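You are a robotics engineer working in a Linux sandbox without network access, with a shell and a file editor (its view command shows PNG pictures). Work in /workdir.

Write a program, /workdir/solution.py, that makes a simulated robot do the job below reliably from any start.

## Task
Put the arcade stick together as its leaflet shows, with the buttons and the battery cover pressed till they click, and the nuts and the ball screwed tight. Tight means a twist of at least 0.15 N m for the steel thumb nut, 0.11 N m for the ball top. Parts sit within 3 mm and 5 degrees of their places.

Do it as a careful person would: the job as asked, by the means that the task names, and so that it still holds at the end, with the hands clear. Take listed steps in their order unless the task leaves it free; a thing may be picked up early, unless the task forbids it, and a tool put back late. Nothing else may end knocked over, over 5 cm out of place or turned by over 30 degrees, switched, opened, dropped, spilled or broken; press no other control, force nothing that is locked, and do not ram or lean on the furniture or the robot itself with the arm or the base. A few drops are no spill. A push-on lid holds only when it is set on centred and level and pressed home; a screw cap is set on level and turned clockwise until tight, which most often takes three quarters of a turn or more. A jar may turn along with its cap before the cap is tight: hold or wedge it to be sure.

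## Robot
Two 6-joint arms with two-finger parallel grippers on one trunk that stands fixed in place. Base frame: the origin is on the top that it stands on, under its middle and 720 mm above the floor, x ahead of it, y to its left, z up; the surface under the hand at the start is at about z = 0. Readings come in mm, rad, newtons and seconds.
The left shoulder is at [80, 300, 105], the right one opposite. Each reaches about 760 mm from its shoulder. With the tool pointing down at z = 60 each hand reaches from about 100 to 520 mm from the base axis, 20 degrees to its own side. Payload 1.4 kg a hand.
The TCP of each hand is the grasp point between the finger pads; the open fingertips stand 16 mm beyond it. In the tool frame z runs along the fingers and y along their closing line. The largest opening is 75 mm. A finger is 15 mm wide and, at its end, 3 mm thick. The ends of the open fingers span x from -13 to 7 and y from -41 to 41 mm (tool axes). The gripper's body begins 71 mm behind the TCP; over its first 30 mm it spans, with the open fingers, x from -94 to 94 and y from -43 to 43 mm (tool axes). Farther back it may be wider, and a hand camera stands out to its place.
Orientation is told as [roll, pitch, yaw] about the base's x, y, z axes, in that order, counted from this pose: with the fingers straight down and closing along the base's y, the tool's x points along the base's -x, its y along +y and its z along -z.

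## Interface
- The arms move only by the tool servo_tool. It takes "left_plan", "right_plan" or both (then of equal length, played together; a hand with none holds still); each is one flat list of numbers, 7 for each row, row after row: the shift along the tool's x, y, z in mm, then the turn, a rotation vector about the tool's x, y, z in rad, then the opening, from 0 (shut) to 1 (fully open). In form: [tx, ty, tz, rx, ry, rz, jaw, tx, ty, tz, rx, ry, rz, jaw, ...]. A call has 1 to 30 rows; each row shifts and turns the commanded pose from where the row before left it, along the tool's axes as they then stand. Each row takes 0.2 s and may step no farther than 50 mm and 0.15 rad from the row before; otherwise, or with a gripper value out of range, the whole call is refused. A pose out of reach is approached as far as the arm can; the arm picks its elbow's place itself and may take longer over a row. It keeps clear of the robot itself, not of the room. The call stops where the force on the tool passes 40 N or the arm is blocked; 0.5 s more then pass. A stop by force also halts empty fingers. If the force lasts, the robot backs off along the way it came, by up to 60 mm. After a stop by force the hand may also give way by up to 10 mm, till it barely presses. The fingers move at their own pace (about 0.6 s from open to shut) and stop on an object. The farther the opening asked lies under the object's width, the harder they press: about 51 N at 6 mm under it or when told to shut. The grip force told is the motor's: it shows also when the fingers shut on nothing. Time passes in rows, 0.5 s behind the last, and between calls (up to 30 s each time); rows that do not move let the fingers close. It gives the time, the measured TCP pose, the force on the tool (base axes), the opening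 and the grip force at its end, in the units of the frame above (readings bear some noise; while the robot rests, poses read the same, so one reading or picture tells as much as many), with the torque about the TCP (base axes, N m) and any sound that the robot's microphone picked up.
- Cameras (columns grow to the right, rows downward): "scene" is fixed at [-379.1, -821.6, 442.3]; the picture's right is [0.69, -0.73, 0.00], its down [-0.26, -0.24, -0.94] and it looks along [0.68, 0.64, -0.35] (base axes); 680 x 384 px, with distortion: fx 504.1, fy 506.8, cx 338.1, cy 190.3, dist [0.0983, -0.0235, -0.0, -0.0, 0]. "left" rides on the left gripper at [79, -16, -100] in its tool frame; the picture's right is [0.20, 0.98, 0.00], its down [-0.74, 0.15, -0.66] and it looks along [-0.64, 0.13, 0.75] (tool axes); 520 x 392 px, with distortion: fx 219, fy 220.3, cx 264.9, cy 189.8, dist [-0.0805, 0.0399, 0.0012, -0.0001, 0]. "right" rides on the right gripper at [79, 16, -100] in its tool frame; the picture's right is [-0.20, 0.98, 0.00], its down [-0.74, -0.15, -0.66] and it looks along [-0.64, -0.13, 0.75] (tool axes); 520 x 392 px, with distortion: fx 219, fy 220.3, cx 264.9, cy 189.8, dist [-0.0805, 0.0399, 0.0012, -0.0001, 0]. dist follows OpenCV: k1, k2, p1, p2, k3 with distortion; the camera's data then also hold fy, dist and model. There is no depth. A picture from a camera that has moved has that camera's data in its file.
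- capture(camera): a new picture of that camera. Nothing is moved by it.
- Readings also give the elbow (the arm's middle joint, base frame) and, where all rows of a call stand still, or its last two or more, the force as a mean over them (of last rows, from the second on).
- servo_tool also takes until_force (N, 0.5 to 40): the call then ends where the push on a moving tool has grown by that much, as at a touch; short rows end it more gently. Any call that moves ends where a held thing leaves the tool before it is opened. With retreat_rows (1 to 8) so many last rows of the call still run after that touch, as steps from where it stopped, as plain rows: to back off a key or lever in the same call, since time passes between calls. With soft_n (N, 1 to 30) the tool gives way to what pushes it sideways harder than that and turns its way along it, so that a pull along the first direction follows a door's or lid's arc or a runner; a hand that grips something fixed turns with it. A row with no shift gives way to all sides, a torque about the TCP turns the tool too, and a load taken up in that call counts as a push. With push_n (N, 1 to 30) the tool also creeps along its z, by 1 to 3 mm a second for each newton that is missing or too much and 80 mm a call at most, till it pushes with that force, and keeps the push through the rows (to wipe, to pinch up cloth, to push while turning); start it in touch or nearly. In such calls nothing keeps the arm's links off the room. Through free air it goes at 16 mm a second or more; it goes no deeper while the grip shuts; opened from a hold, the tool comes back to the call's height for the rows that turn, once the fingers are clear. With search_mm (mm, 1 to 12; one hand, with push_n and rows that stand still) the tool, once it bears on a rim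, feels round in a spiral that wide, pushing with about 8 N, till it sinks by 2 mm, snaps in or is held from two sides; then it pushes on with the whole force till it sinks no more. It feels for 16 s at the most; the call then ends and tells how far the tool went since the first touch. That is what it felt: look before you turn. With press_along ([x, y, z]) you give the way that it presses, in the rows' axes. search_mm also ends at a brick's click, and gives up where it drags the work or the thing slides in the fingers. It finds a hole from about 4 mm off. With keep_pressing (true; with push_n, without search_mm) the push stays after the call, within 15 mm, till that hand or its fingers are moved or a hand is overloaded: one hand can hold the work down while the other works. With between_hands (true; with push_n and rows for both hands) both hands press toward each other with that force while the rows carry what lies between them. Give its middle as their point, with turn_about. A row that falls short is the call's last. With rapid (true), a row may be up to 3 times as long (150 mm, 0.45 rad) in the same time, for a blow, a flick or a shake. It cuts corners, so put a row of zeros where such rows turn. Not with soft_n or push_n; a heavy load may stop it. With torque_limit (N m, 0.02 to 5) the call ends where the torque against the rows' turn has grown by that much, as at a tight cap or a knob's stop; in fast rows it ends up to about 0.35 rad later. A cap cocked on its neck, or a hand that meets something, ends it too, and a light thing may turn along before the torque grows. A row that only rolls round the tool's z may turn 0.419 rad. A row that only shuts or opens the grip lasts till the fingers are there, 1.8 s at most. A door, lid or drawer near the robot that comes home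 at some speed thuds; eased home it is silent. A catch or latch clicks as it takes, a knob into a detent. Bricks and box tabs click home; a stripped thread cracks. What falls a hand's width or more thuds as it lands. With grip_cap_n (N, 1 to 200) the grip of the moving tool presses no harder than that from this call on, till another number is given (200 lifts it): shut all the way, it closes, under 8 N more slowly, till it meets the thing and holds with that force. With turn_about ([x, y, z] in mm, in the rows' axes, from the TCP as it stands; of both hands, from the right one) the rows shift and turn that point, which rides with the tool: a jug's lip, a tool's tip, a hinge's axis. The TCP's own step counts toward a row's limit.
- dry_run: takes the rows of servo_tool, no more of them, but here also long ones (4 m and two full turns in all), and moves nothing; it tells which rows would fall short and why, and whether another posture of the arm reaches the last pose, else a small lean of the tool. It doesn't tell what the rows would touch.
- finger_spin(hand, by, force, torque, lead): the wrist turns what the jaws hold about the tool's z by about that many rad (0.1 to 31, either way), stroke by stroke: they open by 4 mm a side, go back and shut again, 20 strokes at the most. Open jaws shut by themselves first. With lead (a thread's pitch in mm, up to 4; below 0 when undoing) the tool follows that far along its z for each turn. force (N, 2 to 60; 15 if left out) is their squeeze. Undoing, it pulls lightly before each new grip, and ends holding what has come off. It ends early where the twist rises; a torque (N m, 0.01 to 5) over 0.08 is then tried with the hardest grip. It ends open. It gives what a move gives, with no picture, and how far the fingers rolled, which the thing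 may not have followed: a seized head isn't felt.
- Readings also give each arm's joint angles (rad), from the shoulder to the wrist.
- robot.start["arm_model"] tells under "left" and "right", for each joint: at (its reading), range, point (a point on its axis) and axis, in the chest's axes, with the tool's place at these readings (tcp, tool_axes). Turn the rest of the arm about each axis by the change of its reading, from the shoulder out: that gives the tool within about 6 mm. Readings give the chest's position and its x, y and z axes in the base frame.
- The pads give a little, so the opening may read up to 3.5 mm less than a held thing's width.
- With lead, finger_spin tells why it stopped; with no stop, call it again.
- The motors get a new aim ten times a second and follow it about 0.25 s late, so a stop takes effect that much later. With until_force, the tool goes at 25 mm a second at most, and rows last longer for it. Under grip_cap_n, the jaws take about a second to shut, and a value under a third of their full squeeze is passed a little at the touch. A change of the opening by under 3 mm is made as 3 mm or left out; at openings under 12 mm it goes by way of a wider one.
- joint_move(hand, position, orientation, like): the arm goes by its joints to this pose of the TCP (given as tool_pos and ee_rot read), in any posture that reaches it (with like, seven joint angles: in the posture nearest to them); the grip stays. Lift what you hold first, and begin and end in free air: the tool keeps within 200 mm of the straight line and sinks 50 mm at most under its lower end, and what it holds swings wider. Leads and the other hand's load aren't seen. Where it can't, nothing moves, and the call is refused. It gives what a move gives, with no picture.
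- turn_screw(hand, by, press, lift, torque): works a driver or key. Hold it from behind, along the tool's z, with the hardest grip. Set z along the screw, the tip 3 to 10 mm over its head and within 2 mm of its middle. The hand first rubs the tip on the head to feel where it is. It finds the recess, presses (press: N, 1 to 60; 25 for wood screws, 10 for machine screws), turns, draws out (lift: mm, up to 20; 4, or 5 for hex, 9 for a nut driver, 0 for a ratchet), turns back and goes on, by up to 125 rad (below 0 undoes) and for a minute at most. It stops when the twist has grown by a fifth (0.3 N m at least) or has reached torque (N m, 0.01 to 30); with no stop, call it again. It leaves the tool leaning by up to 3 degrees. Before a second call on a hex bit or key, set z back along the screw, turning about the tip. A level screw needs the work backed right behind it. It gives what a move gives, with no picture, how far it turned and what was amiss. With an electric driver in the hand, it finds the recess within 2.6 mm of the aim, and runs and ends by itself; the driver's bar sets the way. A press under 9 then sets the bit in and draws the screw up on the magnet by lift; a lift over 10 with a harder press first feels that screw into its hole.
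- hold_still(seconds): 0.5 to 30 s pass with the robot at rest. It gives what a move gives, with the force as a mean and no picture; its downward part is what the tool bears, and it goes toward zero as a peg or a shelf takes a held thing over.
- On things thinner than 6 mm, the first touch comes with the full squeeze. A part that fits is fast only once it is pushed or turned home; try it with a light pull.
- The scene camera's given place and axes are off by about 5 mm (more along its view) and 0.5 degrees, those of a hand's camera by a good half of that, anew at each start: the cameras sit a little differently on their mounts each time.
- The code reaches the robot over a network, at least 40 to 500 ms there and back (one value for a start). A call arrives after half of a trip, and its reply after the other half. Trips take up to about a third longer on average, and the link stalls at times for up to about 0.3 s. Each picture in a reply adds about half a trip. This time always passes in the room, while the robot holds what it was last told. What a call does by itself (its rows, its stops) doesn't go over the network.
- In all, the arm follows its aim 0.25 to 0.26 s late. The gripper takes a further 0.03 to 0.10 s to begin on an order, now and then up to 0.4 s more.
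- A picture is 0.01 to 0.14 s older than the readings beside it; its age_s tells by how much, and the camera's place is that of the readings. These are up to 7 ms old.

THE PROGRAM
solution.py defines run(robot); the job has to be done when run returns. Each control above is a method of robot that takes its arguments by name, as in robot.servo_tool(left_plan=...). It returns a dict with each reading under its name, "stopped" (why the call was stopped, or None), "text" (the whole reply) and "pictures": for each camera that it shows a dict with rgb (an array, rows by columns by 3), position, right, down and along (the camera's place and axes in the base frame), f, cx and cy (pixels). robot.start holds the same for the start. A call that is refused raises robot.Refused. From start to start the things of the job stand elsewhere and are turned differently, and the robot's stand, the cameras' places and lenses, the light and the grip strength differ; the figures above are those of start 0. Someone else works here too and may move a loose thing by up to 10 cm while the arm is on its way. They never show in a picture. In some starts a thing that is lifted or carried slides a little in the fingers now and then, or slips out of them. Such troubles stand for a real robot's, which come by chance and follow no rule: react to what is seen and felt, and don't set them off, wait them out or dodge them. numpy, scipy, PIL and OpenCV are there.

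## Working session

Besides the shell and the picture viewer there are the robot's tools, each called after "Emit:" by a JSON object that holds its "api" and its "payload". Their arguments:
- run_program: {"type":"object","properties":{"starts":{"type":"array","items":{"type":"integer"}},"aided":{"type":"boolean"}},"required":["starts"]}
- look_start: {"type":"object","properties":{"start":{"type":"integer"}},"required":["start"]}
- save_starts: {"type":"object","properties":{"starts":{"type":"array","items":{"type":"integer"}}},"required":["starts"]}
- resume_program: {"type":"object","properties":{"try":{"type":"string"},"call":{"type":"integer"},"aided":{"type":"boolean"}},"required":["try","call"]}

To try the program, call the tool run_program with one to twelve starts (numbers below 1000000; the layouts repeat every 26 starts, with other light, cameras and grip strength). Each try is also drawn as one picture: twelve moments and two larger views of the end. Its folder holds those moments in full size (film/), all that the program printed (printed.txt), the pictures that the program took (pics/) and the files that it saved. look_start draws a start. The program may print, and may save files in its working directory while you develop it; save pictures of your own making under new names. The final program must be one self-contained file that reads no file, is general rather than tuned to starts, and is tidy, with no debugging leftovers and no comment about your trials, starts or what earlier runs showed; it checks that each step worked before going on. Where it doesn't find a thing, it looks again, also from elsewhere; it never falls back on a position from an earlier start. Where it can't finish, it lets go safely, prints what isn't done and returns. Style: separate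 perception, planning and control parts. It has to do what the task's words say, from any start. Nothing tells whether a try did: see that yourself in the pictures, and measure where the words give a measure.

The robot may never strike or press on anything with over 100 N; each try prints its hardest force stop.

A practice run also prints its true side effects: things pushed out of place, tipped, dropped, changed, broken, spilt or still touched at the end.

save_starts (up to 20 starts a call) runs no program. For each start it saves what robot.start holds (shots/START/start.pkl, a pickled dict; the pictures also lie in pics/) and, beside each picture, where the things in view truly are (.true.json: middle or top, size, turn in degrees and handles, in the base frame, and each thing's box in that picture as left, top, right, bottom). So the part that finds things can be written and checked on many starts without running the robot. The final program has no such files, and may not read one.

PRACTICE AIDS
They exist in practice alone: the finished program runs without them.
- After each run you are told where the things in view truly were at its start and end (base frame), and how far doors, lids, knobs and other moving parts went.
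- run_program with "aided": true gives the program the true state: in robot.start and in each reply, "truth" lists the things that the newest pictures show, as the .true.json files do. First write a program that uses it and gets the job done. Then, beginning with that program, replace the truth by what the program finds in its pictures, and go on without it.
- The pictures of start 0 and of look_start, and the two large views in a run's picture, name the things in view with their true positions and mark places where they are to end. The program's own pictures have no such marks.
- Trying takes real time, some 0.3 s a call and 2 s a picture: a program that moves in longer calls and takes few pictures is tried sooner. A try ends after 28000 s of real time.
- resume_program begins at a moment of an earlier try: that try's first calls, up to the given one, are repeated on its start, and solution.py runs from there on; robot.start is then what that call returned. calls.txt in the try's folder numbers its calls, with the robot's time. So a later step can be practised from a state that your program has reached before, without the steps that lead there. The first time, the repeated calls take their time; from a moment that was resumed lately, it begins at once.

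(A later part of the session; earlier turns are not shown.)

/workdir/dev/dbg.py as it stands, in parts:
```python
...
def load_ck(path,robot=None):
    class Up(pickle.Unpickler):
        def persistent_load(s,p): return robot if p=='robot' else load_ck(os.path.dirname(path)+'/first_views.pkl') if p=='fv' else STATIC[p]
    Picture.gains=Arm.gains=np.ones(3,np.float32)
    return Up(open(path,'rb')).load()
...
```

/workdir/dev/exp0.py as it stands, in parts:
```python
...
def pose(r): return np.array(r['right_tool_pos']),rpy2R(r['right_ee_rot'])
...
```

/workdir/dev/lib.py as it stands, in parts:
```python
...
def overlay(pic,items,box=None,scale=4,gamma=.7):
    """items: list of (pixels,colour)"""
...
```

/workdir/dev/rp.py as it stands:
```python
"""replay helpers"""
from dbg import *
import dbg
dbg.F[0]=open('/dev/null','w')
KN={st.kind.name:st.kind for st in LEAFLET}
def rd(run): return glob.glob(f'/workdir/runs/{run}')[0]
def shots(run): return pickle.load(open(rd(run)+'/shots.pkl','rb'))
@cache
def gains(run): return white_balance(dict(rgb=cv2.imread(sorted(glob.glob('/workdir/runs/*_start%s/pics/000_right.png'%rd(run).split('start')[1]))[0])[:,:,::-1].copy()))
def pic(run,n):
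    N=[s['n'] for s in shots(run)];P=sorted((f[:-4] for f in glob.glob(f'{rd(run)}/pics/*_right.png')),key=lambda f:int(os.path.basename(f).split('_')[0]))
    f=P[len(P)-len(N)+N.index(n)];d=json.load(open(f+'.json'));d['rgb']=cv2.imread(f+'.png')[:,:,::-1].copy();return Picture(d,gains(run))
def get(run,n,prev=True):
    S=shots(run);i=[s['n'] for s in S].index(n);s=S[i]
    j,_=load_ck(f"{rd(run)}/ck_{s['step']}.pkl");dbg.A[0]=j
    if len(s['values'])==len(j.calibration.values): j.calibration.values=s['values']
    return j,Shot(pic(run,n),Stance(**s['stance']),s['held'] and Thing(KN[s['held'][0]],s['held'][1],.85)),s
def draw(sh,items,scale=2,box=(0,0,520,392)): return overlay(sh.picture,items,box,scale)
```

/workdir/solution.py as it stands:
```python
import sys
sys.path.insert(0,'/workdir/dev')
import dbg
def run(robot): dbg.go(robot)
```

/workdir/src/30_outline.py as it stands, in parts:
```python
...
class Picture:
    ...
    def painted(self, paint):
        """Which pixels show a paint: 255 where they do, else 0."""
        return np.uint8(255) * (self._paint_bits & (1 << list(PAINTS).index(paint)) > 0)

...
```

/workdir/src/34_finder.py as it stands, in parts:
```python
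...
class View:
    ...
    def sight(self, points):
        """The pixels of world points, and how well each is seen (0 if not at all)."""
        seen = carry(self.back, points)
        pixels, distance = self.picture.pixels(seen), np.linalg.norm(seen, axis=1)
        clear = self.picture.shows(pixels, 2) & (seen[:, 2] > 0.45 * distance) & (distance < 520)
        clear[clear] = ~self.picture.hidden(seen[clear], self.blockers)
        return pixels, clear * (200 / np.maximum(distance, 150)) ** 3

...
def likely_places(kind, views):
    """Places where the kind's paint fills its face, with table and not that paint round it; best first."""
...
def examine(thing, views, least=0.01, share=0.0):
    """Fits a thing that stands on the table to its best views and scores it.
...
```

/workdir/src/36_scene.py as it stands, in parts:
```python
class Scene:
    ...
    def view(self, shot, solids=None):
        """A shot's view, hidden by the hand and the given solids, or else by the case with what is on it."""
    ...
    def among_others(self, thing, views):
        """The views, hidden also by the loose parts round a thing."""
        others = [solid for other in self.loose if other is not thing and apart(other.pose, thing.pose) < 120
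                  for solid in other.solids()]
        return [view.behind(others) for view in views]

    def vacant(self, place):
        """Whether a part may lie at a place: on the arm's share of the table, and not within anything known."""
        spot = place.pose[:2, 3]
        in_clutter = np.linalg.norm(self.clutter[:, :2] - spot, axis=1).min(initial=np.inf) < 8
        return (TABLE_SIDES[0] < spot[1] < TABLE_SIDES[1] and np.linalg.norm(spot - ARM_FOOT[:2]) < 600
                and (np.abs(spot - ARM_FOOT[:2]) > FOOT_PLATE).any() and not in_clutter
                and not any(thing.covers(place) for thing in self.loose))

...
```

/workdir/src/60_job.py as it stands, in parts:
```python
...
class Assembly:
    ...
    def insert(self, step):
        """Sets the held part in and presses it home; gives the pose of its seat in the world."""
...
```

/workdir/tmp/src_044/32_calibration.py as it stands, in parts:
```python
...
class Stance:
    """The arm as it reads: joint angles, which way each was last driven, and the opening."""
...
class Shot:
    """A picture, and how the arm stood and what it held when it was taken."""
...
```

Emit:
{"api": "run_program", "payload": {"starts": [119,120,249,300,245,265,317,272,263,266,299,211], "aided": true}}

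```text
start 119: the program ran to its end; ended at 1770 s after 1100 calls; force stops 0; side effects: none; picture: runs/052_start119/film.png
truly, at the start (base frame, mm): arcade stick case middle [252.0, -203.0, 32.0], turned -98.0 degrees; joystick unit middle [417.0, -277.0, 38.0], turned 6.0 degrees; shaft sleeve middle [202.0, -15.0, 17.0], turned -100.0 degrees; dust washer middle [260.0, 1.0, 6.0], turned -99.0 degrees; battery pack middle [138.0, -481.0, 17.0], turned -115.0 degrees; battery cover middle [226.0, -399.0, 7.0], turned -101.0 degrees; white arcade button middle [320.0, -528.0, 14.0], turned -91.0 degrees; white arcade button middle [389.0, -535.0, 14.0], turned -84.0 degrees; red arcade button middle [292.0, -394.0, 14.0], turned -113.0 degrees; yellow arcade button middle [361.0, -465.0, 14.0], turned -94.0 degrees; green arcade button middle [355.0, -390.0, 14.0], turned -101.0 degrees; blue arcade button middle [244.0, -477.0, 14.0], turned -67.0 degrees; orange arcade button middle [429.0, -382.0, 14.0], turned -88.0 degrees; purple arcade button middle [466.0, -471.0, 14.0], turned -78.0 degrees; steel thumb nut middle [276.0, 71.0, 5.0], turned -93.0 degrees; steel thumb nut middle [225.0, 71.0, 5.0], turned -79.0 degrees
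truly, at the end (base frame, mm): arcade stick case middle [252.0, -203.0, 32.0], turned -98.0 degrees; joystick unit middle [255.0, -114.0, 62.0], turned 83.0 degrees; shaft sleeve middle [255.0, -114.0, 71.0], turned -109.0 degrees; dust washer middle [255.0, -114.0, 60.0], turned -121.0 degrees; battery cover middle [312.0, -197.0, 53.0], turned 83.0 degrees; white arcade button middle [306.0, -272.0, 45.0], turned -38.0 degrees; white arcade button middle [300.0, -316.0, 45.0], turned -31.0 degrees; red arcade button middle [253.0, -207.0, 45.0], turned -90.0 degrees; yellow arcade button middle [255.0, -256.0, 45.0], turned -32.0 degrees; green arcade button middle [247.0, -303.0, 45.0], turned -93.0 degrees; blue arcade button middle [200.0, -196.0, 45.0], turned 31.0 degrees; orange arcade button middle [202.0, -245.0, 45.0], turned -35.0 degrees; purple arcade button middle [194.0, -292.0, 45.0], turned -85.0 degrees; steel thumb nut middle [299.0, -120.0, 58.0], turned -162.0 degrees; steel thumb nut middle [212.0, -109.0, 58.0], turned -38.0 degrees; ball top middle [255.0, -114.0, 106.0], turned -38.0 degrees
The arcade stick is put together.
clock 1769.9 calls 1100

start 120: the program ran to its end; ended at 1820 s after 1297 calls; force stops 0; side effects: none; picture: runs/052_start120/film.png
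truly, at the start (base frame, mm): arcade stick case middle [305.0, -206.0, 32.0], turned -85.0 degrees; joystick unit middle [492.0, -185.0, 38.0], turned -1.0 degrees; shaft sleeve middle [319.0, -4.0, 17.0], turned -101.0 degrees; dust washer middle [212.0, -14.0, 6.0], turned -102.0 degrees; battery pack middle [147.0, -399.0, 17.0], turned -71.0 degrees; battery cover middle [263.0, -411.0, 7.0], turned -69.0 degrees; white arcade button middle [474.0, -509.0, 14.0], turned -94.0 degrees; white arcade button middle [367.0, -526.0, 14.0], turned -72.0 degrees; red arcade button middle [331.0, -393.0, 14.0], turned -82.0 degrees; yellow arcade button middle [389.0, -457.0, 14.0], turned -86.0 degrees; green arcade button middle [401.0, -390.0, 14.0], turned -108.0 degrees; blue arcade button middle [308.0, -485.0, 14.0], turned -85.0 degrees; orange arcade button middle [456.0, -282.0, 14.0], turned -81.0 degrees; purple arcade button middle [477.0, -427.0, 14.0], turned -54.0 degrees; steel thumb nut middle [282.0, 42.0, 5.0], turned -67.0 degrees; steel thumb nut middle [468.0, -91.0, 5.0], turned -113.0 degrees
truly, at the end (base frame, mm): arcade stick case middle [305.0, -206.0, 32.0], turned -85.0 degrees; joystick unit middle [289.0, -119.0, 62.0], turned 93.0 degrees; shaft sleeve middle [289.0, -119.0, 71.0], turned -112.0 degrees; dust washer middle [289.0, -120.0, 60.0], turned -112.0 degrees; battery cover middle [362.0, -187.0, 53.0], turned 95.0 degrees; white arcade button middle [376.0, -306.0, 45.0], turned -59.0 degrees; white arcade button middle [372.0, -262.0, 45.0], turned -38.0 degrees; red arcade button middle [307.0, -210.0, 45.0], turned -47.0 degrees; yellow arcade button middle [319.0, -257.0, 45.0], turned -52.0 degrees; green arcade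 button middle [321.0, -305.0, 45.0], turned -89.0 degrees; blue arcade button middle [253.0, -210.0, 45.0], turned -36.0 degrees; orange arcade button middle [265.0, -257.0, 45.0], turned -77.0 degrees; purple arcade button middle [267.0, -305.0, 45.0], turned -34.0 degrees; steel thumb nut middle [333.0, -115.0, 58.0], turned -117.0 degrees; ball top middle [289.0, -119.0, 106.0], turned 117.0 degrees; switchboard base middle [353.0, 350.0, 37.0], turned -90.0 degrees
The arcade stick is put together.
clock 1819.9 calls 1297

start 249: the program ran to its end; ended at 1539 s after 1062 calls; force stops 0; side effects: none; picture: runs/052_start249/film.png
truly, at the start (base frame, mm): arcade stick case middle [252.0, -203.0, 32.0], turned -98.0 degrees; joystick unit middle [417.0, -277.0, 38.0], turned 6.0 degrees; shaft sleeve middle [202.0, -15.0, 17.0], turned -100.0 degrees; dust washer middle [260.0, 1.0, 6.0], turned -99.0 degrees; battery pack middle [138.0, -481.0, 17.0], turned -115.0 degrees; battery cover middle [226.0, -399.0, 7.0], turned -101.0 degrees; white arcade button middle [320.0, -528.0, 14.0], turned -91.0 degrees; white arcade button middle [389.0, -535.0, 14.0], turned -84.0 degrees; red arcade button middle [292.0, -394.0, 14.0], turned -113.0 degrees; yellow arcade button middle [361.0, -465.0, 14.0], turned -94.0 degrees; green arcade button middle [355.0, -390.0, 14.0], turned -101.0 degrees; blue arcade button middle [244.0, -477.0, 14.0], turned -67.0 degrees; orange arcade button middle [429.0, -382.0, 14.0], turned -88.0 degrees; purple arcade button middle [466.0, -471.0, 14.0], turned -78.0 degrees; steel thumb nut middle [276.0, 71.0, 5.0], turned -93.0 degrees; steel thumb nut middle [225.0, 71.0, 5.0], turned -79.0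 degrees
truly, at the end (base frame, mm): arcade stick case middle [252.0, -203.0, 32.0], turned -98.0 degrees; joystick unit middle [255.0, -115.0, 62.0], turned 82.0 degrees; shaft sleeve middle [255.0, -115.0, 71.0], turned -107.0 degrees; dust washer middle [255.0, -116.0, 60.0], turned -75.0 degrees; battery cover middle [312.0, -197.0, 53.0], turned 83.0 degrees; white arcade button middle [300.0, -316.0, 45.0], turned -53.0 degrees; white arcade button middle [306.0, -273.0, 45.0], turned -61.0 degrees; red arcade button middle [253.0, -207.0, 45.0], turned -90.0 degrees; yellow arcade button middle [255.0, -256.0, 45.0], turned -71.0 degrees; green arcade button middle [247.0, -303.0, 45.0], turned -93.0 degrees; blue arcade button middle [200.0, -196.0, 45.0], turned 31.0 degrees; orange arcade button middle [202.0, -245.0, 45.0], turned -35.0 degrees; purple arcade button middle [194.0, -292.0, 45.0], turned -85.0 degrees; steel thumb nut middle [299.0, -120.0, 58.0], turned -148.0 degrees; steel thumb nut middle [212.0, -109.0, 58.0], turned -41.0 degrees; ball top middle [255.0, -115.0, 106.0], turned -55.0 degrees
Trying again: the red button slipped out of the fingers.
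The arcade stick is put together.
clock 1539.4 calls 1062

start 300: the program ran to its end; ended at 1636 s after 1058 calls; force stops 0; side effects: none; picture: runs/052_start300/film.png
truly, at the start (base frame, mm): arcade stick case middle [297.0, -214.0, 32.0], turned -88.0 degrees; joystick unit middle [433.0, -137.0, 38.0], turned 2.0 degrees; shaft sleeve middle [264.0, -7.0, 17.0], turned -85.0 degrees; dust washer middle [157.0, -72.0, 6.0], turned -95.0 degrees; battery pack middle [172.0, -520.0, 17.0], turned -84.0 degrees; battery cover middle [132.0, -384.0, 7.0], turned -63.0 degrees; white arcade button middle [403.0, -465.0, 14.0], turned -109.0 degrees; white arcade button middle [382.0, -522.0, 14.0], turned -94.0 degrees; red arcade button middle [289.0, -403.0, 14.0], turned -98.0 degrees; yellow arcade button middle [337.0, -462.0, 14.0], turned -92.0 degrees; green arcade button middle [349.0, -403.0, 14.0], turned -95.0 degrees; blue arcade button middle [246.0, -461.0, 14.0], turned -65.0 degrees; orange arcade button middle [416.0, -401.0, 14.0], turned -86.0 degrees; purple arcade button middle [489.0, -456.0, 14.0], turned -92.0 degrees; steel thumb nut middle [164.0, 0.0, 5.0], turned -104.0 degrees; steel thumb nut middle [308.0, 83.0, 5.0], turned -74.0 degrees
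truly, at the end (base frame, mm): arcade stick case middle [297.0, -214.0, 32.0], turned -88.0 degrees; joystick unit middle [288.0, -126.0, 62.0], turned 92.0 degrees; shaft sleeve middle [287.0, -126.0, 71.0], turned -114.0 degrees; dust washer middle [288.0, -126.0, 60.0], turned -124.0 degrees; battery cover middle [356.0, -199.0, 53.0], turned 92.0 degrees; white arcade button middle [362.0, -274.0, 45.0], turned -78.0 degrees; white arcade button middle [364.0, -318.0, 45.0], turned -62.0 degrees; red arcade button middle [299.0, -218.0, 45.0], turned -51.0 degrees; yellow arcade button middle [309.0, -266.0, 45.0], turned -61.0 degrees; green arcade button middle [308.0, -314.0, 45.0], turned -79.0 degrees; blue arcade button middle [245.0, -216.0, 45.0], turned -4.0 degrees; orange arcade button middle [255.0, -264.0, 45.0], turned -40.0 degrees; purple arcade button middle [254.0, -312.0, 45.0], turned -29.0 degrees; steel thumb nut middle [331.0, -125.0, 58.0], turned 175.0 degrees; steel thumb nut middle [243.0, -128.0, 58.0], turned -88.0 degrees; ball top middle [288.0, -126.0, 106.0], turned -119.0 degrees
The arcade stick is put together.
clock 1635.5 calls 1058

start 245: the program ran to its end; ended at 1763 s after 1130 calls; force stops 0; side effects: none; picture: runs/052_start245/film.png
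truly, at the start (base frame, mm): arcade stick case middle [317.0, -202.0, 32.0], turned -99.0 degrees; joystick unit middle [472.0, -154.0, 38.0], turned 1.0 degrees; shaft sleeve middle [315.0, -18.0, 17.0], turned -93.0 degrees; dust washer middle [396.0, 26.0, 6.0], turned -68.0 degrees; battery pack middle [210.0, -448.0, 17.0], turned -81.0 degrees; battery cover middle [264.0, -402.0, 7.0], turned -90.0 degrees; white arcade button middle [349.0, -470.0, 14.0], turned -94.0 degrees; white arcade button middle [473.0, -513.0, 14.0], turned -66.0 degrees; red arcade button middle [324.0, -395.0, 14.0], turned -95.0 degrees; yellow arcade button middle [277.0, -498.0, 14.0], turned -69.0 degrees; green arcade button middle [474.0, -293.0, 14.0], turned -94.0 degrees; blue arcade button middle [389.0, -406.0, 14.0], turned -81.0 degrees; orange arcade button middle [450.0, -382.0, 14.0], turned -88.0 degrees; purple arcade button middle [473.0, -458.0, 14.0], turned -98.0 degrees; steel thumb nut middle [325.0, 72.0, 5.0], turned -123.0 degrees; steel thumb nut middle [490.0, -57.0, 5.0], turned -116.0 degrees
truly, at the end (base frame, mm): arcade stick case middle [317.0, -202.0, 32.0], turned -99.0 degrees; joystick unit middle [323.0, -115.0, 62.0], turned 81.0 degrees; shaft sleeve middle [322.0, -115.0, 71.0], turned -116.0 degrees; dust washer middle [322.0, -116.0, 60.0], turned -74.0 degrees; battery cover middle [377.0, -197.0, 53.0], turned 81.0 degrees; white arcade button middle [370.0, -273.0, 45.0], turned -73.0 degrees; white arcade button middle [363.0, -316.0, 45.0], turned -44.0 degrees; red arcade button middle [318.0, -206.0, 45.0], turned -74.0 degrees; yellow arcade button middle [319.0, -255.0, 45.0], turned -33.0 degrees; green arcade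 button middle [309.0, -302.0, 45.0], turned -88.0 degrees; blue arcade button middle [265.0, -194.0, 45.0], turned -14.0 degrees; orange arcade button middle [266.0, -243.0, 45.0], turned -82.0 degrees; purple arcade button middle [257.0, -290.0, 45.0], turned -77.0 degrees; steel thumb nut middle [279.0, -107.0, 58.0], turned -126.0 degrees; steel thumb nut middle [366.0, -120.0, 58.0], turned -122.0 degrees; ball top middle [323.0, -115.0, 106.0], turned 17.0 degrees
The arcade stick is put together.
clock 1763.1 calls 1130

start 265: the program ran to its end; ended at 1680 s after 1060 calls; force stops 0; side effects: none; picture: runs/052_start265/film.png
truly, at the start (base frame, mm): arcade stick case middle [240.0, -211.0, 32.0], turned -87.0 degrees; joystick unit middle [408.0, -177.0, 38.0], turned -1.0 degrees; shaft sleeve middle [330.0, -31.0, 17.0], turned -55.0 degrees; dust washer middle [150.0, -12.0, 6.0], turned -74.0 degrees; battery pack middle [119.0, -457.0, 17.0], turned -69.0 degrees; battery cover middle [221.0, -454.0, 7.0], turned -98.0 degrees; white arcade button middle [278.0, -508.0, 14.0], turned -74.0 degrees; white arcade button middle [371.0, -534.0, 14.0], turned -92.0 degrees; red arcade button middle [399.0, -334.0, 14.0], turned -122.0 degrees; yellow arcade button middle [336.0, -468.0, 14.0], turned -89.0 degrees; green arcade button middle [340.0, -402.0, 14.0], turned -85.0 degrees; blue arcade button middle [283.0, -422.0, 14.0], turned -93.0 degrees; orange arcade button middle [430.0, -401.0, 14.0], turned -109.0 degrees; purple arcade button middle [457.0, -488.0, 14.0], turned -127.0 degrees; steel thumb nut middle [238.0, 43.0, 5.0], turned -73.0 degrees; steel thumb nut middle [341.0, 55.0, 5.0], turned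 -117.0 degrees
truly, at the end (base frame, mm): arcade stick case middle [240.0, -211.0, 32.0], turned -87.0 degrees; joystick unit middle [228.0, -123.0, 62.0], turned 94.0 degrees; shaft sleeve middle [227.0, -124.0, 71.0], turned -69.0 degrees; dust washer middle [226.0, -123.0, 60.0], turned -100.0 degrees; battery cover middle [298.0, -194.0, 53.0], turned 94.0 degrees; white arcade button middle [309.0, -313.0, 45.0], turned -26.0 degrees; white arcade button middle [306.0, -269.0, 45.0], turned -59.0 degrees; red arcade button middle [242.0, -215.0, 45.0], turned -103.0 degrees; yellow arcade button middle [253.0, -262.0, 45.0], turned -57.0 degrees; green arcade button middle [253.0, -310.0, 45.0], turned -67.0 degrees; blue arcade button middle [188.0, -214.0, 45.0], turned -60.0 degrees; orange arcade button middle [199.0, -261.0, 45.0], turned -75.0 degrees; purple arcade button middle [199.0, -309.0, 45.0], turned -141.0 degrees; steel thumb nut middle [271.0, -121.0, 58.0], turned -114.0 degrees; steel thumb nut middle [183.0, -126.0, 58.0], turned -173.0 degrees; ball top middle [228.0, -123.0, 106.0], turned -71.0 degrees
The arcade stick is put together.
clock 1679.6 calls 1060

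start 317: the program ran to its end; ended at 1805 s after 1033 calls; force stops 0; side effects: none; picture: runs/052_start317/film.png
truly, at the start (base frame, mm): arcade stick case middle [240.0, -211.0, 32.0], turned -87.0 degrees; joystick unit middle [408.0, -177.0, 38.0], turned -1.0 degrees; shaft sleeve middle [330.0, -31.0, 17.0], turned -55.0 degrees; dust washer middle [150.0, -12.0, 6.0], turned -74.0 degrees; battery pack middle [119.0, -457.0, 17.0], turned -69.0 degrees; battery cover middle [221.0, -454.0, 7.0], turned -98.0 degrees; white arcade button middle [278.0, -508.0, 14.0], turned -74.0 degrees; white arcade button middle [371.0, -534.0, 14.0], turned -92.0 degrees; red arcade button middle [399.0, -334.0, 14.0], turned -122.0 degrees; yellow arcade button middle [336.0, -468.0, 14.0], turned -89.0 degrees; green arcade button middle [340.0, -402.0, 14.0], turned -85.0 degrees; blue arcade button middle [283.0, -422.0, 14.0], turned -93.0 degrees; orange arcade button middle [430.0, -401.0, 14.0], turned -109.0 degrees; purple arcade button middle [457.0, -488.0, 14.0], turned -127.0 degrees; steel thumb nut middle [238.0, 43.0, 5.0], turned -73.0 degrees; steel thumb nut middle [341.0, 55.0, 5.0], turned -117.0 degrees
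truly, at the end (base frame, mm): arcade stick case middle [240.0, -211.0, 32.0], turned -87.0 degrees; joystick unit middle [228.0, -123.0, 62.0], turned 93.0 degrees; shaft sleeve middle [228.0, -123.0, 71.0], turned -70.0 degrees; dust washer middle [229.0, -122.0, 60.0], turned -142.0 degrees; battery cover middle [298.0, -194.0, 53.0], turned 93.0 degrees; white arcade button middle [306.0, -269.0, 45.0], turned -25.0 degrees; white arcade button middle [308.0, -313.0, 45.0], turned -59.0 degrees; red arcade button middle [242.0, -215.0, 45.0], turned -103.0 degrees; yellow arcade button middle [253.0, -262.0, 45.0], turned -56.0 degrees; green arcade button middle [253.0, -310.0, 45.0], turned -67.0 degrees; blue arcade button middle [188.0, -214.0, 45.0], turned -60.0 degrees; orange arcade button middle [198.0, -261.0, 45.0], turned -75.0 degrees; purple arcade button middle [199.0, -309.0, 45.0], turned -140.0 degrees; steel thumb nut middle [183.0, -126.0, 58.0], turned -96.0 degrees; steel thumb nut middle [271.0, -121.0, 58.0], turned -130.0 degrees; ball top middle [228.0, -123.0, 106.0], turned -71.0 degrees
The arcade stick is put together.
clock 1804.6 calls 1033

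start 272: the program ran to its end; ended at 1848 s after 979 calls; force stops 0; side effects: none; picture: runs/052_start272/film.png
truly, at the start (base frame, mm): arcade stick case middle [275.0, -202.0, 32.0], turned -95.0 degrees; joystick unit middle [418.0, -188.0, 38.0], turned -2.0 degrees; shaft sleeve middle [421.0, -104.0, 17.0], turned -81.0 degrees; dust washer middle [234.0, -14.0, 6.0], turned -105.0 degrees; battery pack middle [125.0, -371.0, 17.0], turned -103.0 degrees; battery cover middle [207.0, -424.0, 7.0], turned -82.0 degrees; white arcade button middle [367.0, -405.0, 14.0], turned -100.0 degrees; white arcade button middle [358.0, -536.0, 14.0], turned -95.0 degrees; red arcade button middle [269.0, -392.0, 14.0], turned -70.0 degrees; yellow arcade button middle [350.0, -463.0, 14.0], turned -87.0 degrees; green arcade button middle [438.0, -306.0, 14.0], turned -102.0 degrees; blue arcade button middle [264.0, -492.0, 14.0], turned -99.0 degrees; orange arcade button middle [449.0, -387.0, 14.0], turned -85.0 degrees; purple arcade button middle [496.0, -460.0, 14.0], turned -70.0 degrees; steel thumb nut middle [289.0, 31.0, 5.0], turned -100.0 degrees; steel thumb nut middle [354.0, 6.0, 5.0], turned -119.0 degrees
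truly, at the end (base frame, mm): arcade stick case middle [275.0, -202.0, 32.0], turned -95.0 degrees; joystick unit middle [418.0, -188.0, 38.0], turned -2.0 degrees; shaft sleeve middle [421.0, -104.0, 17.0], turned -81.0 degrees; dust washer middle [234.0, -14.0, 6.0], turned -105.0 degrees; battery cover middle [335.0, -193.0, 53.0], turned 85.0 degrees; white arcade button middle [329.0, -313.0, 45.0], turned -88.0 degrees; white arcade button middle [333.0, -269.0, 45.0], turned -53.0 degrees; red arcade button middle [277.0, -206.0, 45.0], turned -44.0 degrees; yellow arcade button middle [281.0, -255.0, 45.0], turned -61.0 degrees; green arcade button middle [275.0, -303.0, 45.0], turned -31.0 degrees; blue arcade button middle [223.0, -198.0, 45.0], turned -43.0 degrees; orange arcade button middle [227.0, -247.0, 45.0], turned -92.0 degrees; purple arcade button middle [221.0, -294.0, 45.0], turned -74.0 degrees; steel thumb nut middle [289.0, 31.0, 5.0], turned -100.0 degrees; steel thumb nut middle [354.0, 6.0, 5.0], turned -119.0 degrees; ball top middle [411.0, -33.0, 16.0], turned -96.0 degrees
Trying again: no joystick unit stands on the table.
Trying again: the joystick unit is not in sight.
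Trying again: no joystick unit stands on the table.
Trying again: the joystick unit is not in sight.
Trying again: no joystick unit stands on the table.
Trying again: the joystick unit is not in sight.
GAVEUP the joystick unit could not be set in
Stopped: the joystick unit could not be set in. Not done: joystick unit, thumb nut, thumb nut, shaft sleeve, dust washer, ball top.
clock 1847.6 calls 979

start 263: the program ran to its end; ended at 1493 s after 1049 calls; force stops 0; side effects: none; picture: runs/052_start263/film.png
truly, at the start (base frame, mm): arcade stick case middle [272.0, -206.0, 32.0], turned -99.0 degrees; joystick unit middle [440.0, -150.0, 38.0], turned 1.0 degrees; shaft sleeve middle [224.0, -13.0, 17.0], turned -78.0 degrees; dust washer middle [107.0, -83.0, 6.0], turned -61.0 degrees; battery pack middle [132.0, -405.0, 17.0], turned -74.0 degrees; battery cover middle [213.0, -453.0, 7.0], turned -104.0 degrees; white arcade button middle [288.0, -505.0, 14.0], turned -122.0 degrees; white arcade button middle [443.0, -414.0, 14.0], turned -52.0 degrees; red arcade button middle [288.0, -392.0, 14.0], turned -95.0 degrees; yellow arcade button middle [360.0, -451.0, 14.0], turned -94.0 degrees; green arcade button middle [359.0, -388.0, 14.0], turned -89.0 degrees; blue arcade button middle [297.0, -447.0, 14.0], turned -105.0 degrees; orange arcade button middle [427.0, -332.0, 14.0], turned -104.0 degrees; purple arcade button middle [450.0, -476.0, 14.0], turned -81.0 degrees; steel thumb nut middle [231.0, 62.0, 5.0], turned -112.0 degrees; steel thumb nut middle [289.0, 62.0, 5.0], turned -74.0 degrees
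truly, at the end (base frame, mm): arcade stick case middle [272.0, -206.0, 32.0], turned -99.0 degrees; joystick unit middle [277.0, -117.0, 62.0], turned 81.0 degrees; battery cover middle [332.0, -201.0, 53.0], turned 81.0 degrees; white arcade button middle [324.0, -277.0, 45.0], turned -72.0 degrees; white arcade button middle [317.0, -320.0, 45.0], turned -16.0 degrees; red arcade button middle [273.0, -210.0, 45.0], turned -73.0 degrees; yellow arcade button middle [274.0, -259.0, 45.0], turned -12.0 degrees; green arcade button middle [264.0, -306.0, 45.0], turned -68.0 degrees; blue arcade button middle [221.0, -197.0, 45.0], turned -3.0 degrees; orange arcade button middle [221.0, -246.0, 45.0], turned -8.0 degrees; purple arcade button middle [211.0, -293.0, 45.0], turned -75.0 degrees; steel thumb nut middle [321.0, -124.0, 58.0], turned -126.0 degrees; ball top middle [277.0, -117.0, 106.0], turned -86.0 degrees; cover plate middle [408.0, 350.0, 7.0], turned -90.0 degrees; switchboard base middle [303.0, 350.0, 37.0], turned -90.0 degrees; red indicator module middle [398.0, 145.0, 19.0], turned -90.0 degrees
The arcade stick is put together.
clock 1493.4 calls 1049

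start 266: the program ran to its end; ended at 1532 s after 1089 calls; force stops 0; side effects: none; picture: runs/052_start266/film.png
truly, at the start (base frame, mm): arcade stick case middle [239.0, -211.0, 32.0], turned -91.0 degrees; joystick unit middle [412.0, -201.0, 38.0], turned -7.0 degrees; shaft sleeve middle [404.0, -86.0, 17.0], turned -97.0 degrees; battery pack middle [137.0, -497.0, 17.0], turned -68.0 degrees; battery cover middle [196.0, -407.0, 7.0], turned -100.0 degrees; white arcade button middle [250.0, -515.0, 14.0], turned -104.0 degrees; white arcade button middle [421.0, -479.0, 14.0], turned -101.0 degrees; red arcade button middle [292.0, -394.0, 14.0], turned -95.0 degrees; yellow arcade button middle [357.0, -460.0, 14.0], turned -83.0 degrees; green arcade button middle [447.0, -319.0, 14.0], turned -96.0 degrees; blue arcade button middle [358.0, -388.0, 14.0], turned -111.0 degrees; orange arcade button middle [424.0, -372.0, 14.0], turned -83.0 degrees; purple arcade button middle [474.0, -458.0, 14.0], turned -101.0 degrees; steel thumb nut middle [415.0, 55.0, 5.0], turned -72.0 degrees; ball top middle [393.0, -32.0, 16.0], turned -86.0 degrees; cover plate middle [408.0, 350.0, 7.0], turned -90.0 degrees
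truly, at the end (base frame, mm): arcade stick case middle [239.0, -211.0, 32.0], turned -91.0 degrees; joystick unit middle [232.0, -123.0, 62.0], turned 89.0 degrees; shaft sleeve middle [231.0, -124.0, 71.0], turned -67.0 degrees; dust washer middle [232.0, -124.0, 60.0], turned -142.0 degrees; battery cover middle [298.0, -198.0, 53.0], turned 88.0 degrees; white arcade button middle [300.0, -274.0, 45.0], turned -60.0 degrees; white arcade button middle [299.0, -318.0, 45.0], turned -58.0 degrees; red arcade button middle [241.0, -215.0, 45.0], turned -51.0 degrees; yellow arcade button middle [247.0, -263.0, 45.0], turned -54.0 degrees; green arcade button middle [244.0, -311.0, 45.0], turned -23.0 degrees; blue arcade button middle [187.0, -209.0, 45.0], turned -98.0 degrees; orange arcade button middle [194.0, -258.0, 45.0], turned -40.0 degrees; purple arcade button middle [190.0, -306.0, 45.0], turned -118.0 degrees; steel thumb nut middle [189.0, -121.0, 58.0], turned 158.0 degrees; steel thumb nut middle [277.0, -124.0, 58.0], turned 180.0 degrees; ball top middle [232.0, -123.0, 106.0], turned -87.0 degrees
The arcade stick is put together.
clock 1531.5 calls 1089

start 299: the program ran to its end; ended at 1993 s after 1184 calls; force stops 0; side effects: none; picture: runs/052_start299/film.png
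truly, at the start (base frame, mm): arcade stick case middle [335.0, -155.0, 32.0], turned -90.0 degrees; joystick unit middle [486.0, -133.0, 38.0], turned 3.0 degrees; shaft sleeve middle [496.0, -13.0, 17.0], turned -75.0 degrees; dust washer middle [195.0, 40.0, 6.0], turned -115.0 degrees; battery pack middle [248.0, -454.0, 17.0], turned -109.0 degrees; battery cover middle [182.0, -280.0, 7.0], turned -116.0 degrees; white arcade button middle [274.0, -352.0, 14.0], turned -103.0 degrees; white arcade button middle [303.0, -429.0, 14.0], turned -80.0 degrees; red arcade button middle [332.0, -341.0, 14.0], turned -68.0 degrees; yellow arcade button middle [410.0, -405.0, 14.0], turned -95.0 degrees; green arcade button middle [490.0, -231.0, 14.0], turned -70.0 degrees; blue arcade button middle [399.0, -345.0, 14.0], turned -71.0 degrees; orange arcade button middle [475.0, -327.0, 14.0], turned -88.0 degrees; purple arcade button middle [485.0, -404.0, 14.0], turned -99.0 degrees; steel thumb nut middle [402.0, 20.0, 5.0], turned -89.0 degrees; steel thumb nut middle [390.0, 101.0, 5.0], turned -109.0 degrees
truly, at the end (base frame, mm): arcade stick case middle [335.0, -155.0, 32.0], turned -90.0 degrees; joystick unit middle [328.0, -68.0, 62.0], turned 90.0 degrees; shaft sleeve middle [328.0, -67.0, 71.0], turned 172.0 degrees; dust washer middle [328.0, -66.0, 60.0], turned -145.0 degrees; battery cover middle [394.0, -141.0, 53.0], turned -90.0 degrees; white arcade button middle [397.0, -261.0, 45.0], turned -89.0 degrees; white arcade button middle [398.0, -217.0, 45.0], turned -35.0 degrees; red arcade button middle [337.0, -159.0, 45.0], turned -39.0 degrees; yellow arcade button middle [345.0, -207.0, 45.0], turned -81.0 degrees; green arcade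 button middle [343.0, -255.0, 45.0], turned -116.0 degrees; blue arcade button middle [283.0, -155.0, 45.0], turned -42.0 degrees; orange arcade button middle [291.0, -203.0, 45.0], turned 16.0 degrees; purple arcade button middle [289.0, -251.0, 45.0], turned -69.0 degrees; steel thumb nut middle [372.0, -67.0, 58.0], turned -173.0 degrees; steel thumb nut middle [284.0, -67.0, 58.0], turned -170.0 degrees; ball top middle [328.0, -68.0, 106.0], turned -106.0 degrees
The arcade stick is put together.
clock 1993.2 calls 1184

start 211: the program ran to its end; ended at 1653 s after 1162 calls; force stops 0; side effects: none; picture: runs/052_start211/film.png
truly, at the start (base frame, mm): arcade stick case middle [272.0, -206.0, 32.0], turned -99.0 degrees; joystick unit middle [440.0, -150.0, 38.0], turned 1.0 degrees; shaft sleeve middle [224.0, -13.0, 17.0], turned -78.0 degrees; dust washer middle [107.0, -83.0, 6.0], turned -61.0 degrees; battery pack middle [132.0, -405.0, 17.0], turned -74.0 degrees; battery cover middle [213.0, -453.0, 7.0], turned -104.0 degrees; white arcade button middle [288.0, -505.0, 14.0], turned -122.0 degrees; white arcade button middle [443.0, -414.0, 14.0], turned -52.0 degrees; red arcade button middle [288.0, -392.0, 14.0], turned -95.0 degrees; yellow arcade button middle [360.0, -451.0, 14.0], turned -94.0 degrees; green arcade button middle [359.0, -388.0, 14.0], turned -89.0 degrees; blue arcade button middle [297.0, -447.0, 14.0], turned -105.0 degrees; orange arcade button middle [427.0, -332.0, 14.0], turned -104.0 degrees; purple arcade button middle [450.0, -476.0, 14.0], turned -81.0 degrees; steel thumb nut middle [231.0, 62.0, 5.0], turned -112.0 degrees; steel thumb nut middle [289.0, 62.0, 5.0], turned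 -74.0 degrees
truly, at the end (base frame, mm): arcade stick case middle [272.0, -206.0, 32.0], turned -99.0 degrees; joystick unit middle [278.0, -118.0, 62.0], turned 80.0 degrees; battery cover middle [332.0, -201.0, 53.0], turned 81.0 degrees; white arcade button middle [317.0, -320.0, 45.0], turned -87.0 degrees; white arcade button middle [324.0, -277.0, 45.0], turned -1.0 degrees; red arcade button middle [273.0, -210.0, 45.0], turned -74.0 degrees; yellow arcade button middle [273.0, -259.0, 45.0], turned -73.0 degrees; green arcade button middle [264.0, -306.0, 45.0], turned -68.0 degrees; blue arcade button middle [220.0, -197.0, 45.0], turned -24.0 degrees; orange arcade button middle [221.0, -246.0, 45.0], turned -8.0 degrees; purple arcade button middle [211.0, -293.0, 45.0], turned -75.0 degrees; steel thumb nut middle [321.0, -124.0, 58.0], turned -126.0 degrees; cover plate middle [408.0, 350.0, 7.0], turned -90.0 degrees; switchboard base middle [303.0, 350.0, 37.0], turned -90.0 degrees; red indicator module middle [398.0, 145.0, 19.0], turned -90.0 degrees; rocker module middle [318.0, 145.0, 19.0], turned -90.0 degrees
The arcade stick is put together.
clock 1653.0 calls 1162
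```

```bash
cd /workdir; cp tmp/solution_038.py solution.py; grep -n "stock\|TROUBLE\|FALL" runs/052_start272/debug.txt | cut -c1-420 | head -50; cat dev/t32.py
```

```text
60:  stock 15 / 16 NEW white button [ 365. -531.] 1.00; NEW purple button [ 503. -454.] 0.99; NEW white button [ 373. -400.] 0.98; NEW orange button [ 454. -381.] 0.98; NEW dust washer [235. -11.] 0.97; NEW blue button [ 270. -489.] 0.97; NEW battery pack [ 130. -369.] 0.94; NEW thumb nut [289.  35.] 0.92; NEW green button [ 442. -300.] 0.91; NEW thumb nut [355.  11.] 0.90; NEW battery cover [ 213. -421.] 0.89; NEW y
82:  stock 15 / 16 battery pack d [0.9 0. ];
101:  stock 15 / 16 battery pack d [ 0.4 -0.4];
115:  FALL put [ 188.4 -536.    18.2] tilt 1 s 1.00
122:  stock 15 / 16 battery pack d [-0.7  1.1];
126:  stock 15 / 16 battery pack d [-0.2 -1.9];
164:  stock 14 / 15 battery cover d [-0.9  1.2];
169:  stock 14 / 15 battery cover d [0.8 0.3];
277:  stock 13 / 14 white button d [-0.9  2.6]; white button d [0. 0.];
281:  stock 13 / 14 white button d [0.9 1.2]; white button d [0. 0.];
317:  stock 12 / 13 white button d [0.8 1.5];
321:  stock 12 / 13 white button d [-0.3  0.3];
357:  stock 11 / 12 green button d [0.4 0. ];
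361:  stock 11 / 12 green button d [-0.4  0.9]; red button d [0.2 3.6];
398:  stock 10 / 11 yellow button d [-0.1 -0.7];
402:  stock 10 / 11 yellow button d [ 0.  -0.1];
439:  stock 9 / 10 red button d [-0.9 -2.2];
444:  stock 9 / 10 red button d [ 0.6 -0.3];
480:  stock 8 / 9 purple button d [0.2 0.4];
484:  stock 8 / 9 purple button d [-0.5  0.6];
518:  stock 7 / 8 orange button d [ 0.6 -0.4];
522:  stock 7 / 8 NEW orange button [ 412. -352.] 0.87; LOST orange button;
526:  stock 7 / 8 orange button d [-0.3  0.3];
530:  stock 7 / 8 orange button d [0.2 0. ];
571:  stock 6 / 7 blue button d [-1.1 -0.7];
575:  stock 6 / 7 blue button d [ 0.4 -0.2];
610:  stock 5 / 6
614:  stock 5 / 6
618:  stock 5 / 6
622:  stock 5 / 6
626:  stock 5 / 6
630:  stock 5 / 6
634:  stock 5 / 6
638:  stock 5 / 6
642:  stock 5 / 6
646:  stock 5 / 6
647:  TROUBLE no joystick unit stands on the table
682:  FALL traces [[327, -299, 46], [327, -257, 46], [552, 31, 0], [315, 160, 0], [402, 160, 0]] 5
691:  FALL near [ 327. -299.   46.] views 4 -> [ 326.2 -309.6  100.4] tilt 104 s 0.24 #688
692:  FALL seen None
701:  FALL near [ 327. -257.   46.] views 4 -> [ 326.7 -244.7  100.3] tilt 103 s 0.22 #701
702:  FALL seen None
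711:  FALL near [552.  31.   0.] views 4 -> [553.5   1.6  41.5] tilt 31 s 0.28 #713
712:  FALL seen None
721:  FALL near [315. 160.   0.] views 4 -> [299.9 185.2  45.1] tilt 122 s 0.34 #725
722:  FALL seen None
731:  FALL near [402. 160.   0.] views 4 -> [402.5 173.6  56.2] tilt 102 s 0.24 #738
732:  FALL seen None
733:  TROUBLE the joystick unit is not in sight
738:  stock 5 / 6
"""survey replay on the first 18 shots of runs; compares with the checkpoint's things"""
import sys;sys.path.insert(0,'/workdir/dev')
from rp import *
for d in sorted(sum((glob.glob('/workdir/runs/'+p) for p in sys.argv[1:]),[])):
    if not os.path.exists(d+'/shots.pkl') or not os.path.exists(d+'/ck_0.pkl'): continue
    run=os.path.basename(d);S=shots(run)[:18];j,_=load_ck(d+'/ck_0.pkl');dbg.A[0]=j;old=j.scene.loose;j.scene.loose=[];j.scene.clutter=np.zeros((0,3))
    sh=[Shot(pic(run,s['n']),Stance(**s['stance'])) for s in S];t0=time.time();j.take_stock(sh)
    print(run,len(old),len(j.scene.loose),'%.0fs'%(time.time()-t0),'min %.2f'%min(t.score for t in j.scene.loose),'lost',[(t.kind.name,t.pose[:2,3].round()) for t in old if not any(u.kind is t.kind and apart(u.pose,t.pose)<4 for u in j.scene.loose)],'new',[(t.kind.name,t.pose[:2,3].round(),round(t.score,2)) for t in j.scene.loose if not any(u.kind is t.kind and apart(u.pose,t.pose)<4 for u in old)])
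```

```bash
cd /workdir; cat dev/rp.py; cat > dev/t50.py <<'E'
import sys;sys.path.insert(0,'/workdir/dev')
from rp import *
run=sys.argv[1];d='/workdir/runs/'+run
S=shots(run)[:18];j,_=load_ck(d+'/ck_0.pkl');dbg.A[0]=j
sh=[Shot(pic(run,s['n']),Stance(**s['stance'])) for s in S]
print(sh[0].picture.gains)
views=[j.scene.view(s) for s in sh]
for p in likely_places(JOYSTICK,views)[:8]:
    e=examine(p,j.scene.among_others(p,views),share=.85)
    print(p.pose[:2,3],round(p.score,2),j.scene.vacant(p),e and (e.pose[:2,3],round(e.score,2)))
P=np.array([418,-188,30.])
ims=[]
for v in views:
    px,w=v.sight(P[None])
    if w[0]>0:
        x,y=px[0];box=(x-70,y-70,x+70,y+70)
        a=overlay(v.picture,[(px,(0,0,255))],box,2,1.)
        m=v.picture.painted('steel');M=np.array([[2,0,-box[0]*2],[0,2,-box[1]*2]],float)
        ims.append(np.vstack([a,cv2.cvtColor(cv2.warpAffine(m,M,a.shape[1::-1]),cv2.COLOR_GRAY2BGR)]))
        c=(v.picture.rgb*v.picture.gains)[int(y)-2:int(y)+3,int(x)+6:int(x)+10].mean((0,1));print(c)
cv2.imwrite('/workdir/tmp/o.png',np.hstack(ims[:6]))
E
cd dev; OMP_NUM_THREADS=1 python t50.py 052_start272
```

```text
"""replay helpers"""
from dbg import *
import dbg
dbg.F[0]=open('/dev/null','w')
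KN={st.kind.name:st.kind for st in LEAFLET}
def rd(run): return glob.glob(f'/workdir/runs/{run}')[0]
def shots(run): return pickle.load(open(rd(run)+'/shots.pkl','rb'))
@cache
def gains(run): return white_balance(dict(rgb=cv2.imread(sorted(glob.glob('/workdir/runs/*_start%s/pics/000_right.png'%rd(run).split('start')[1]))[0])[:,:,::-1].copy()))
def pic(run,n):
    N=[s['n'] for s in shots(run)];P=sorted((f[:-4] for f in glob.glob(f'{rd(run)}/pics/*_right.png')),key=lambda f:int(os.path.basename(f).split('_')[0]))
    f=P[len(P)-len(N)+N.index(n)];d=json.load(open(f+'.json'));d['rgb']=cv2.imread(f+'.png')[:,:,::-1].copy();return Picture(d,gains(run))
def get(run,n,prev=True):
    S=shots(run);i=[s['n'] for s in S].index(n);s=S[i]
    j,_=load_ck(f"{rd(run)}/ck_{s['step']}.pkl");dbg.A[0]=j
    if len(s['values'])==len(j.calibration.values): j.calibration.values=s['values']
    return j,Shot(pic(run,n),Stance(**s['stance']),s['held'] and Thing(KN[s['held'][0]],s['held'][1],.85)),s
def draw(sh,items,scale=2,box=(0,0,520,392)): return overlay(sh.picture,items,box,scale)
[1.04 1.   0.92]
[ 420. -182.] 0.67 False (array([ 419.92, -182.58]), np.float64(0.73))
[ 123. -662.] 0.51 False (array([ 120.5 , -666.92]), np.float64(0.21))
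[288. 256.] 0.48 False None
[   0. -596.] 0.48 True (array([   5.22, -595.02]), np.float64(0.22))
[306. 241.] 0.46 False None
[  99. -680.] 0.46 False None
[ 567. -680.] 0.44 False (array([ 562.65, -684.3 ]), np.float64(0.28))
[594. 202.] 0.44 False None
[91.28 88.45 81.13]
[104.03 100.8   92.71]
[127.22 124.25 116.73]
[91.85 89.1  79.66]
[88.53 85.   75.16]
[80.65 77.8  68.18]
[103.72  99.3   88.66]
[128.93 125.55 117.19]
[164.04 160.8  152.89]
[81.53 77.85 68.04]
[96.05 94.05 87.15]Traceback (most recent call last):
  File "/workdir/dev/t50.py", line 21, in <module>
    cv2.imwrite('/workdir/tmp/o.png',np.hstack(ims[:6]))
                                     ~~~~~~~~~^^^^^^^^^
    return _nx.concatenate(arrs, 1, dtype=dtype, casting=casting)
           ~~~~~~~~~~~~~~~^^^^^^^^^^^^^^^^^^^^^^^^^^^^^^^^^^^^^^^
ValueError: all the input array dimensions except for the concatenation axis must match exactly, but along dimension 0, the array at index 0 has size 560 and the array at index 1 has size 558
```

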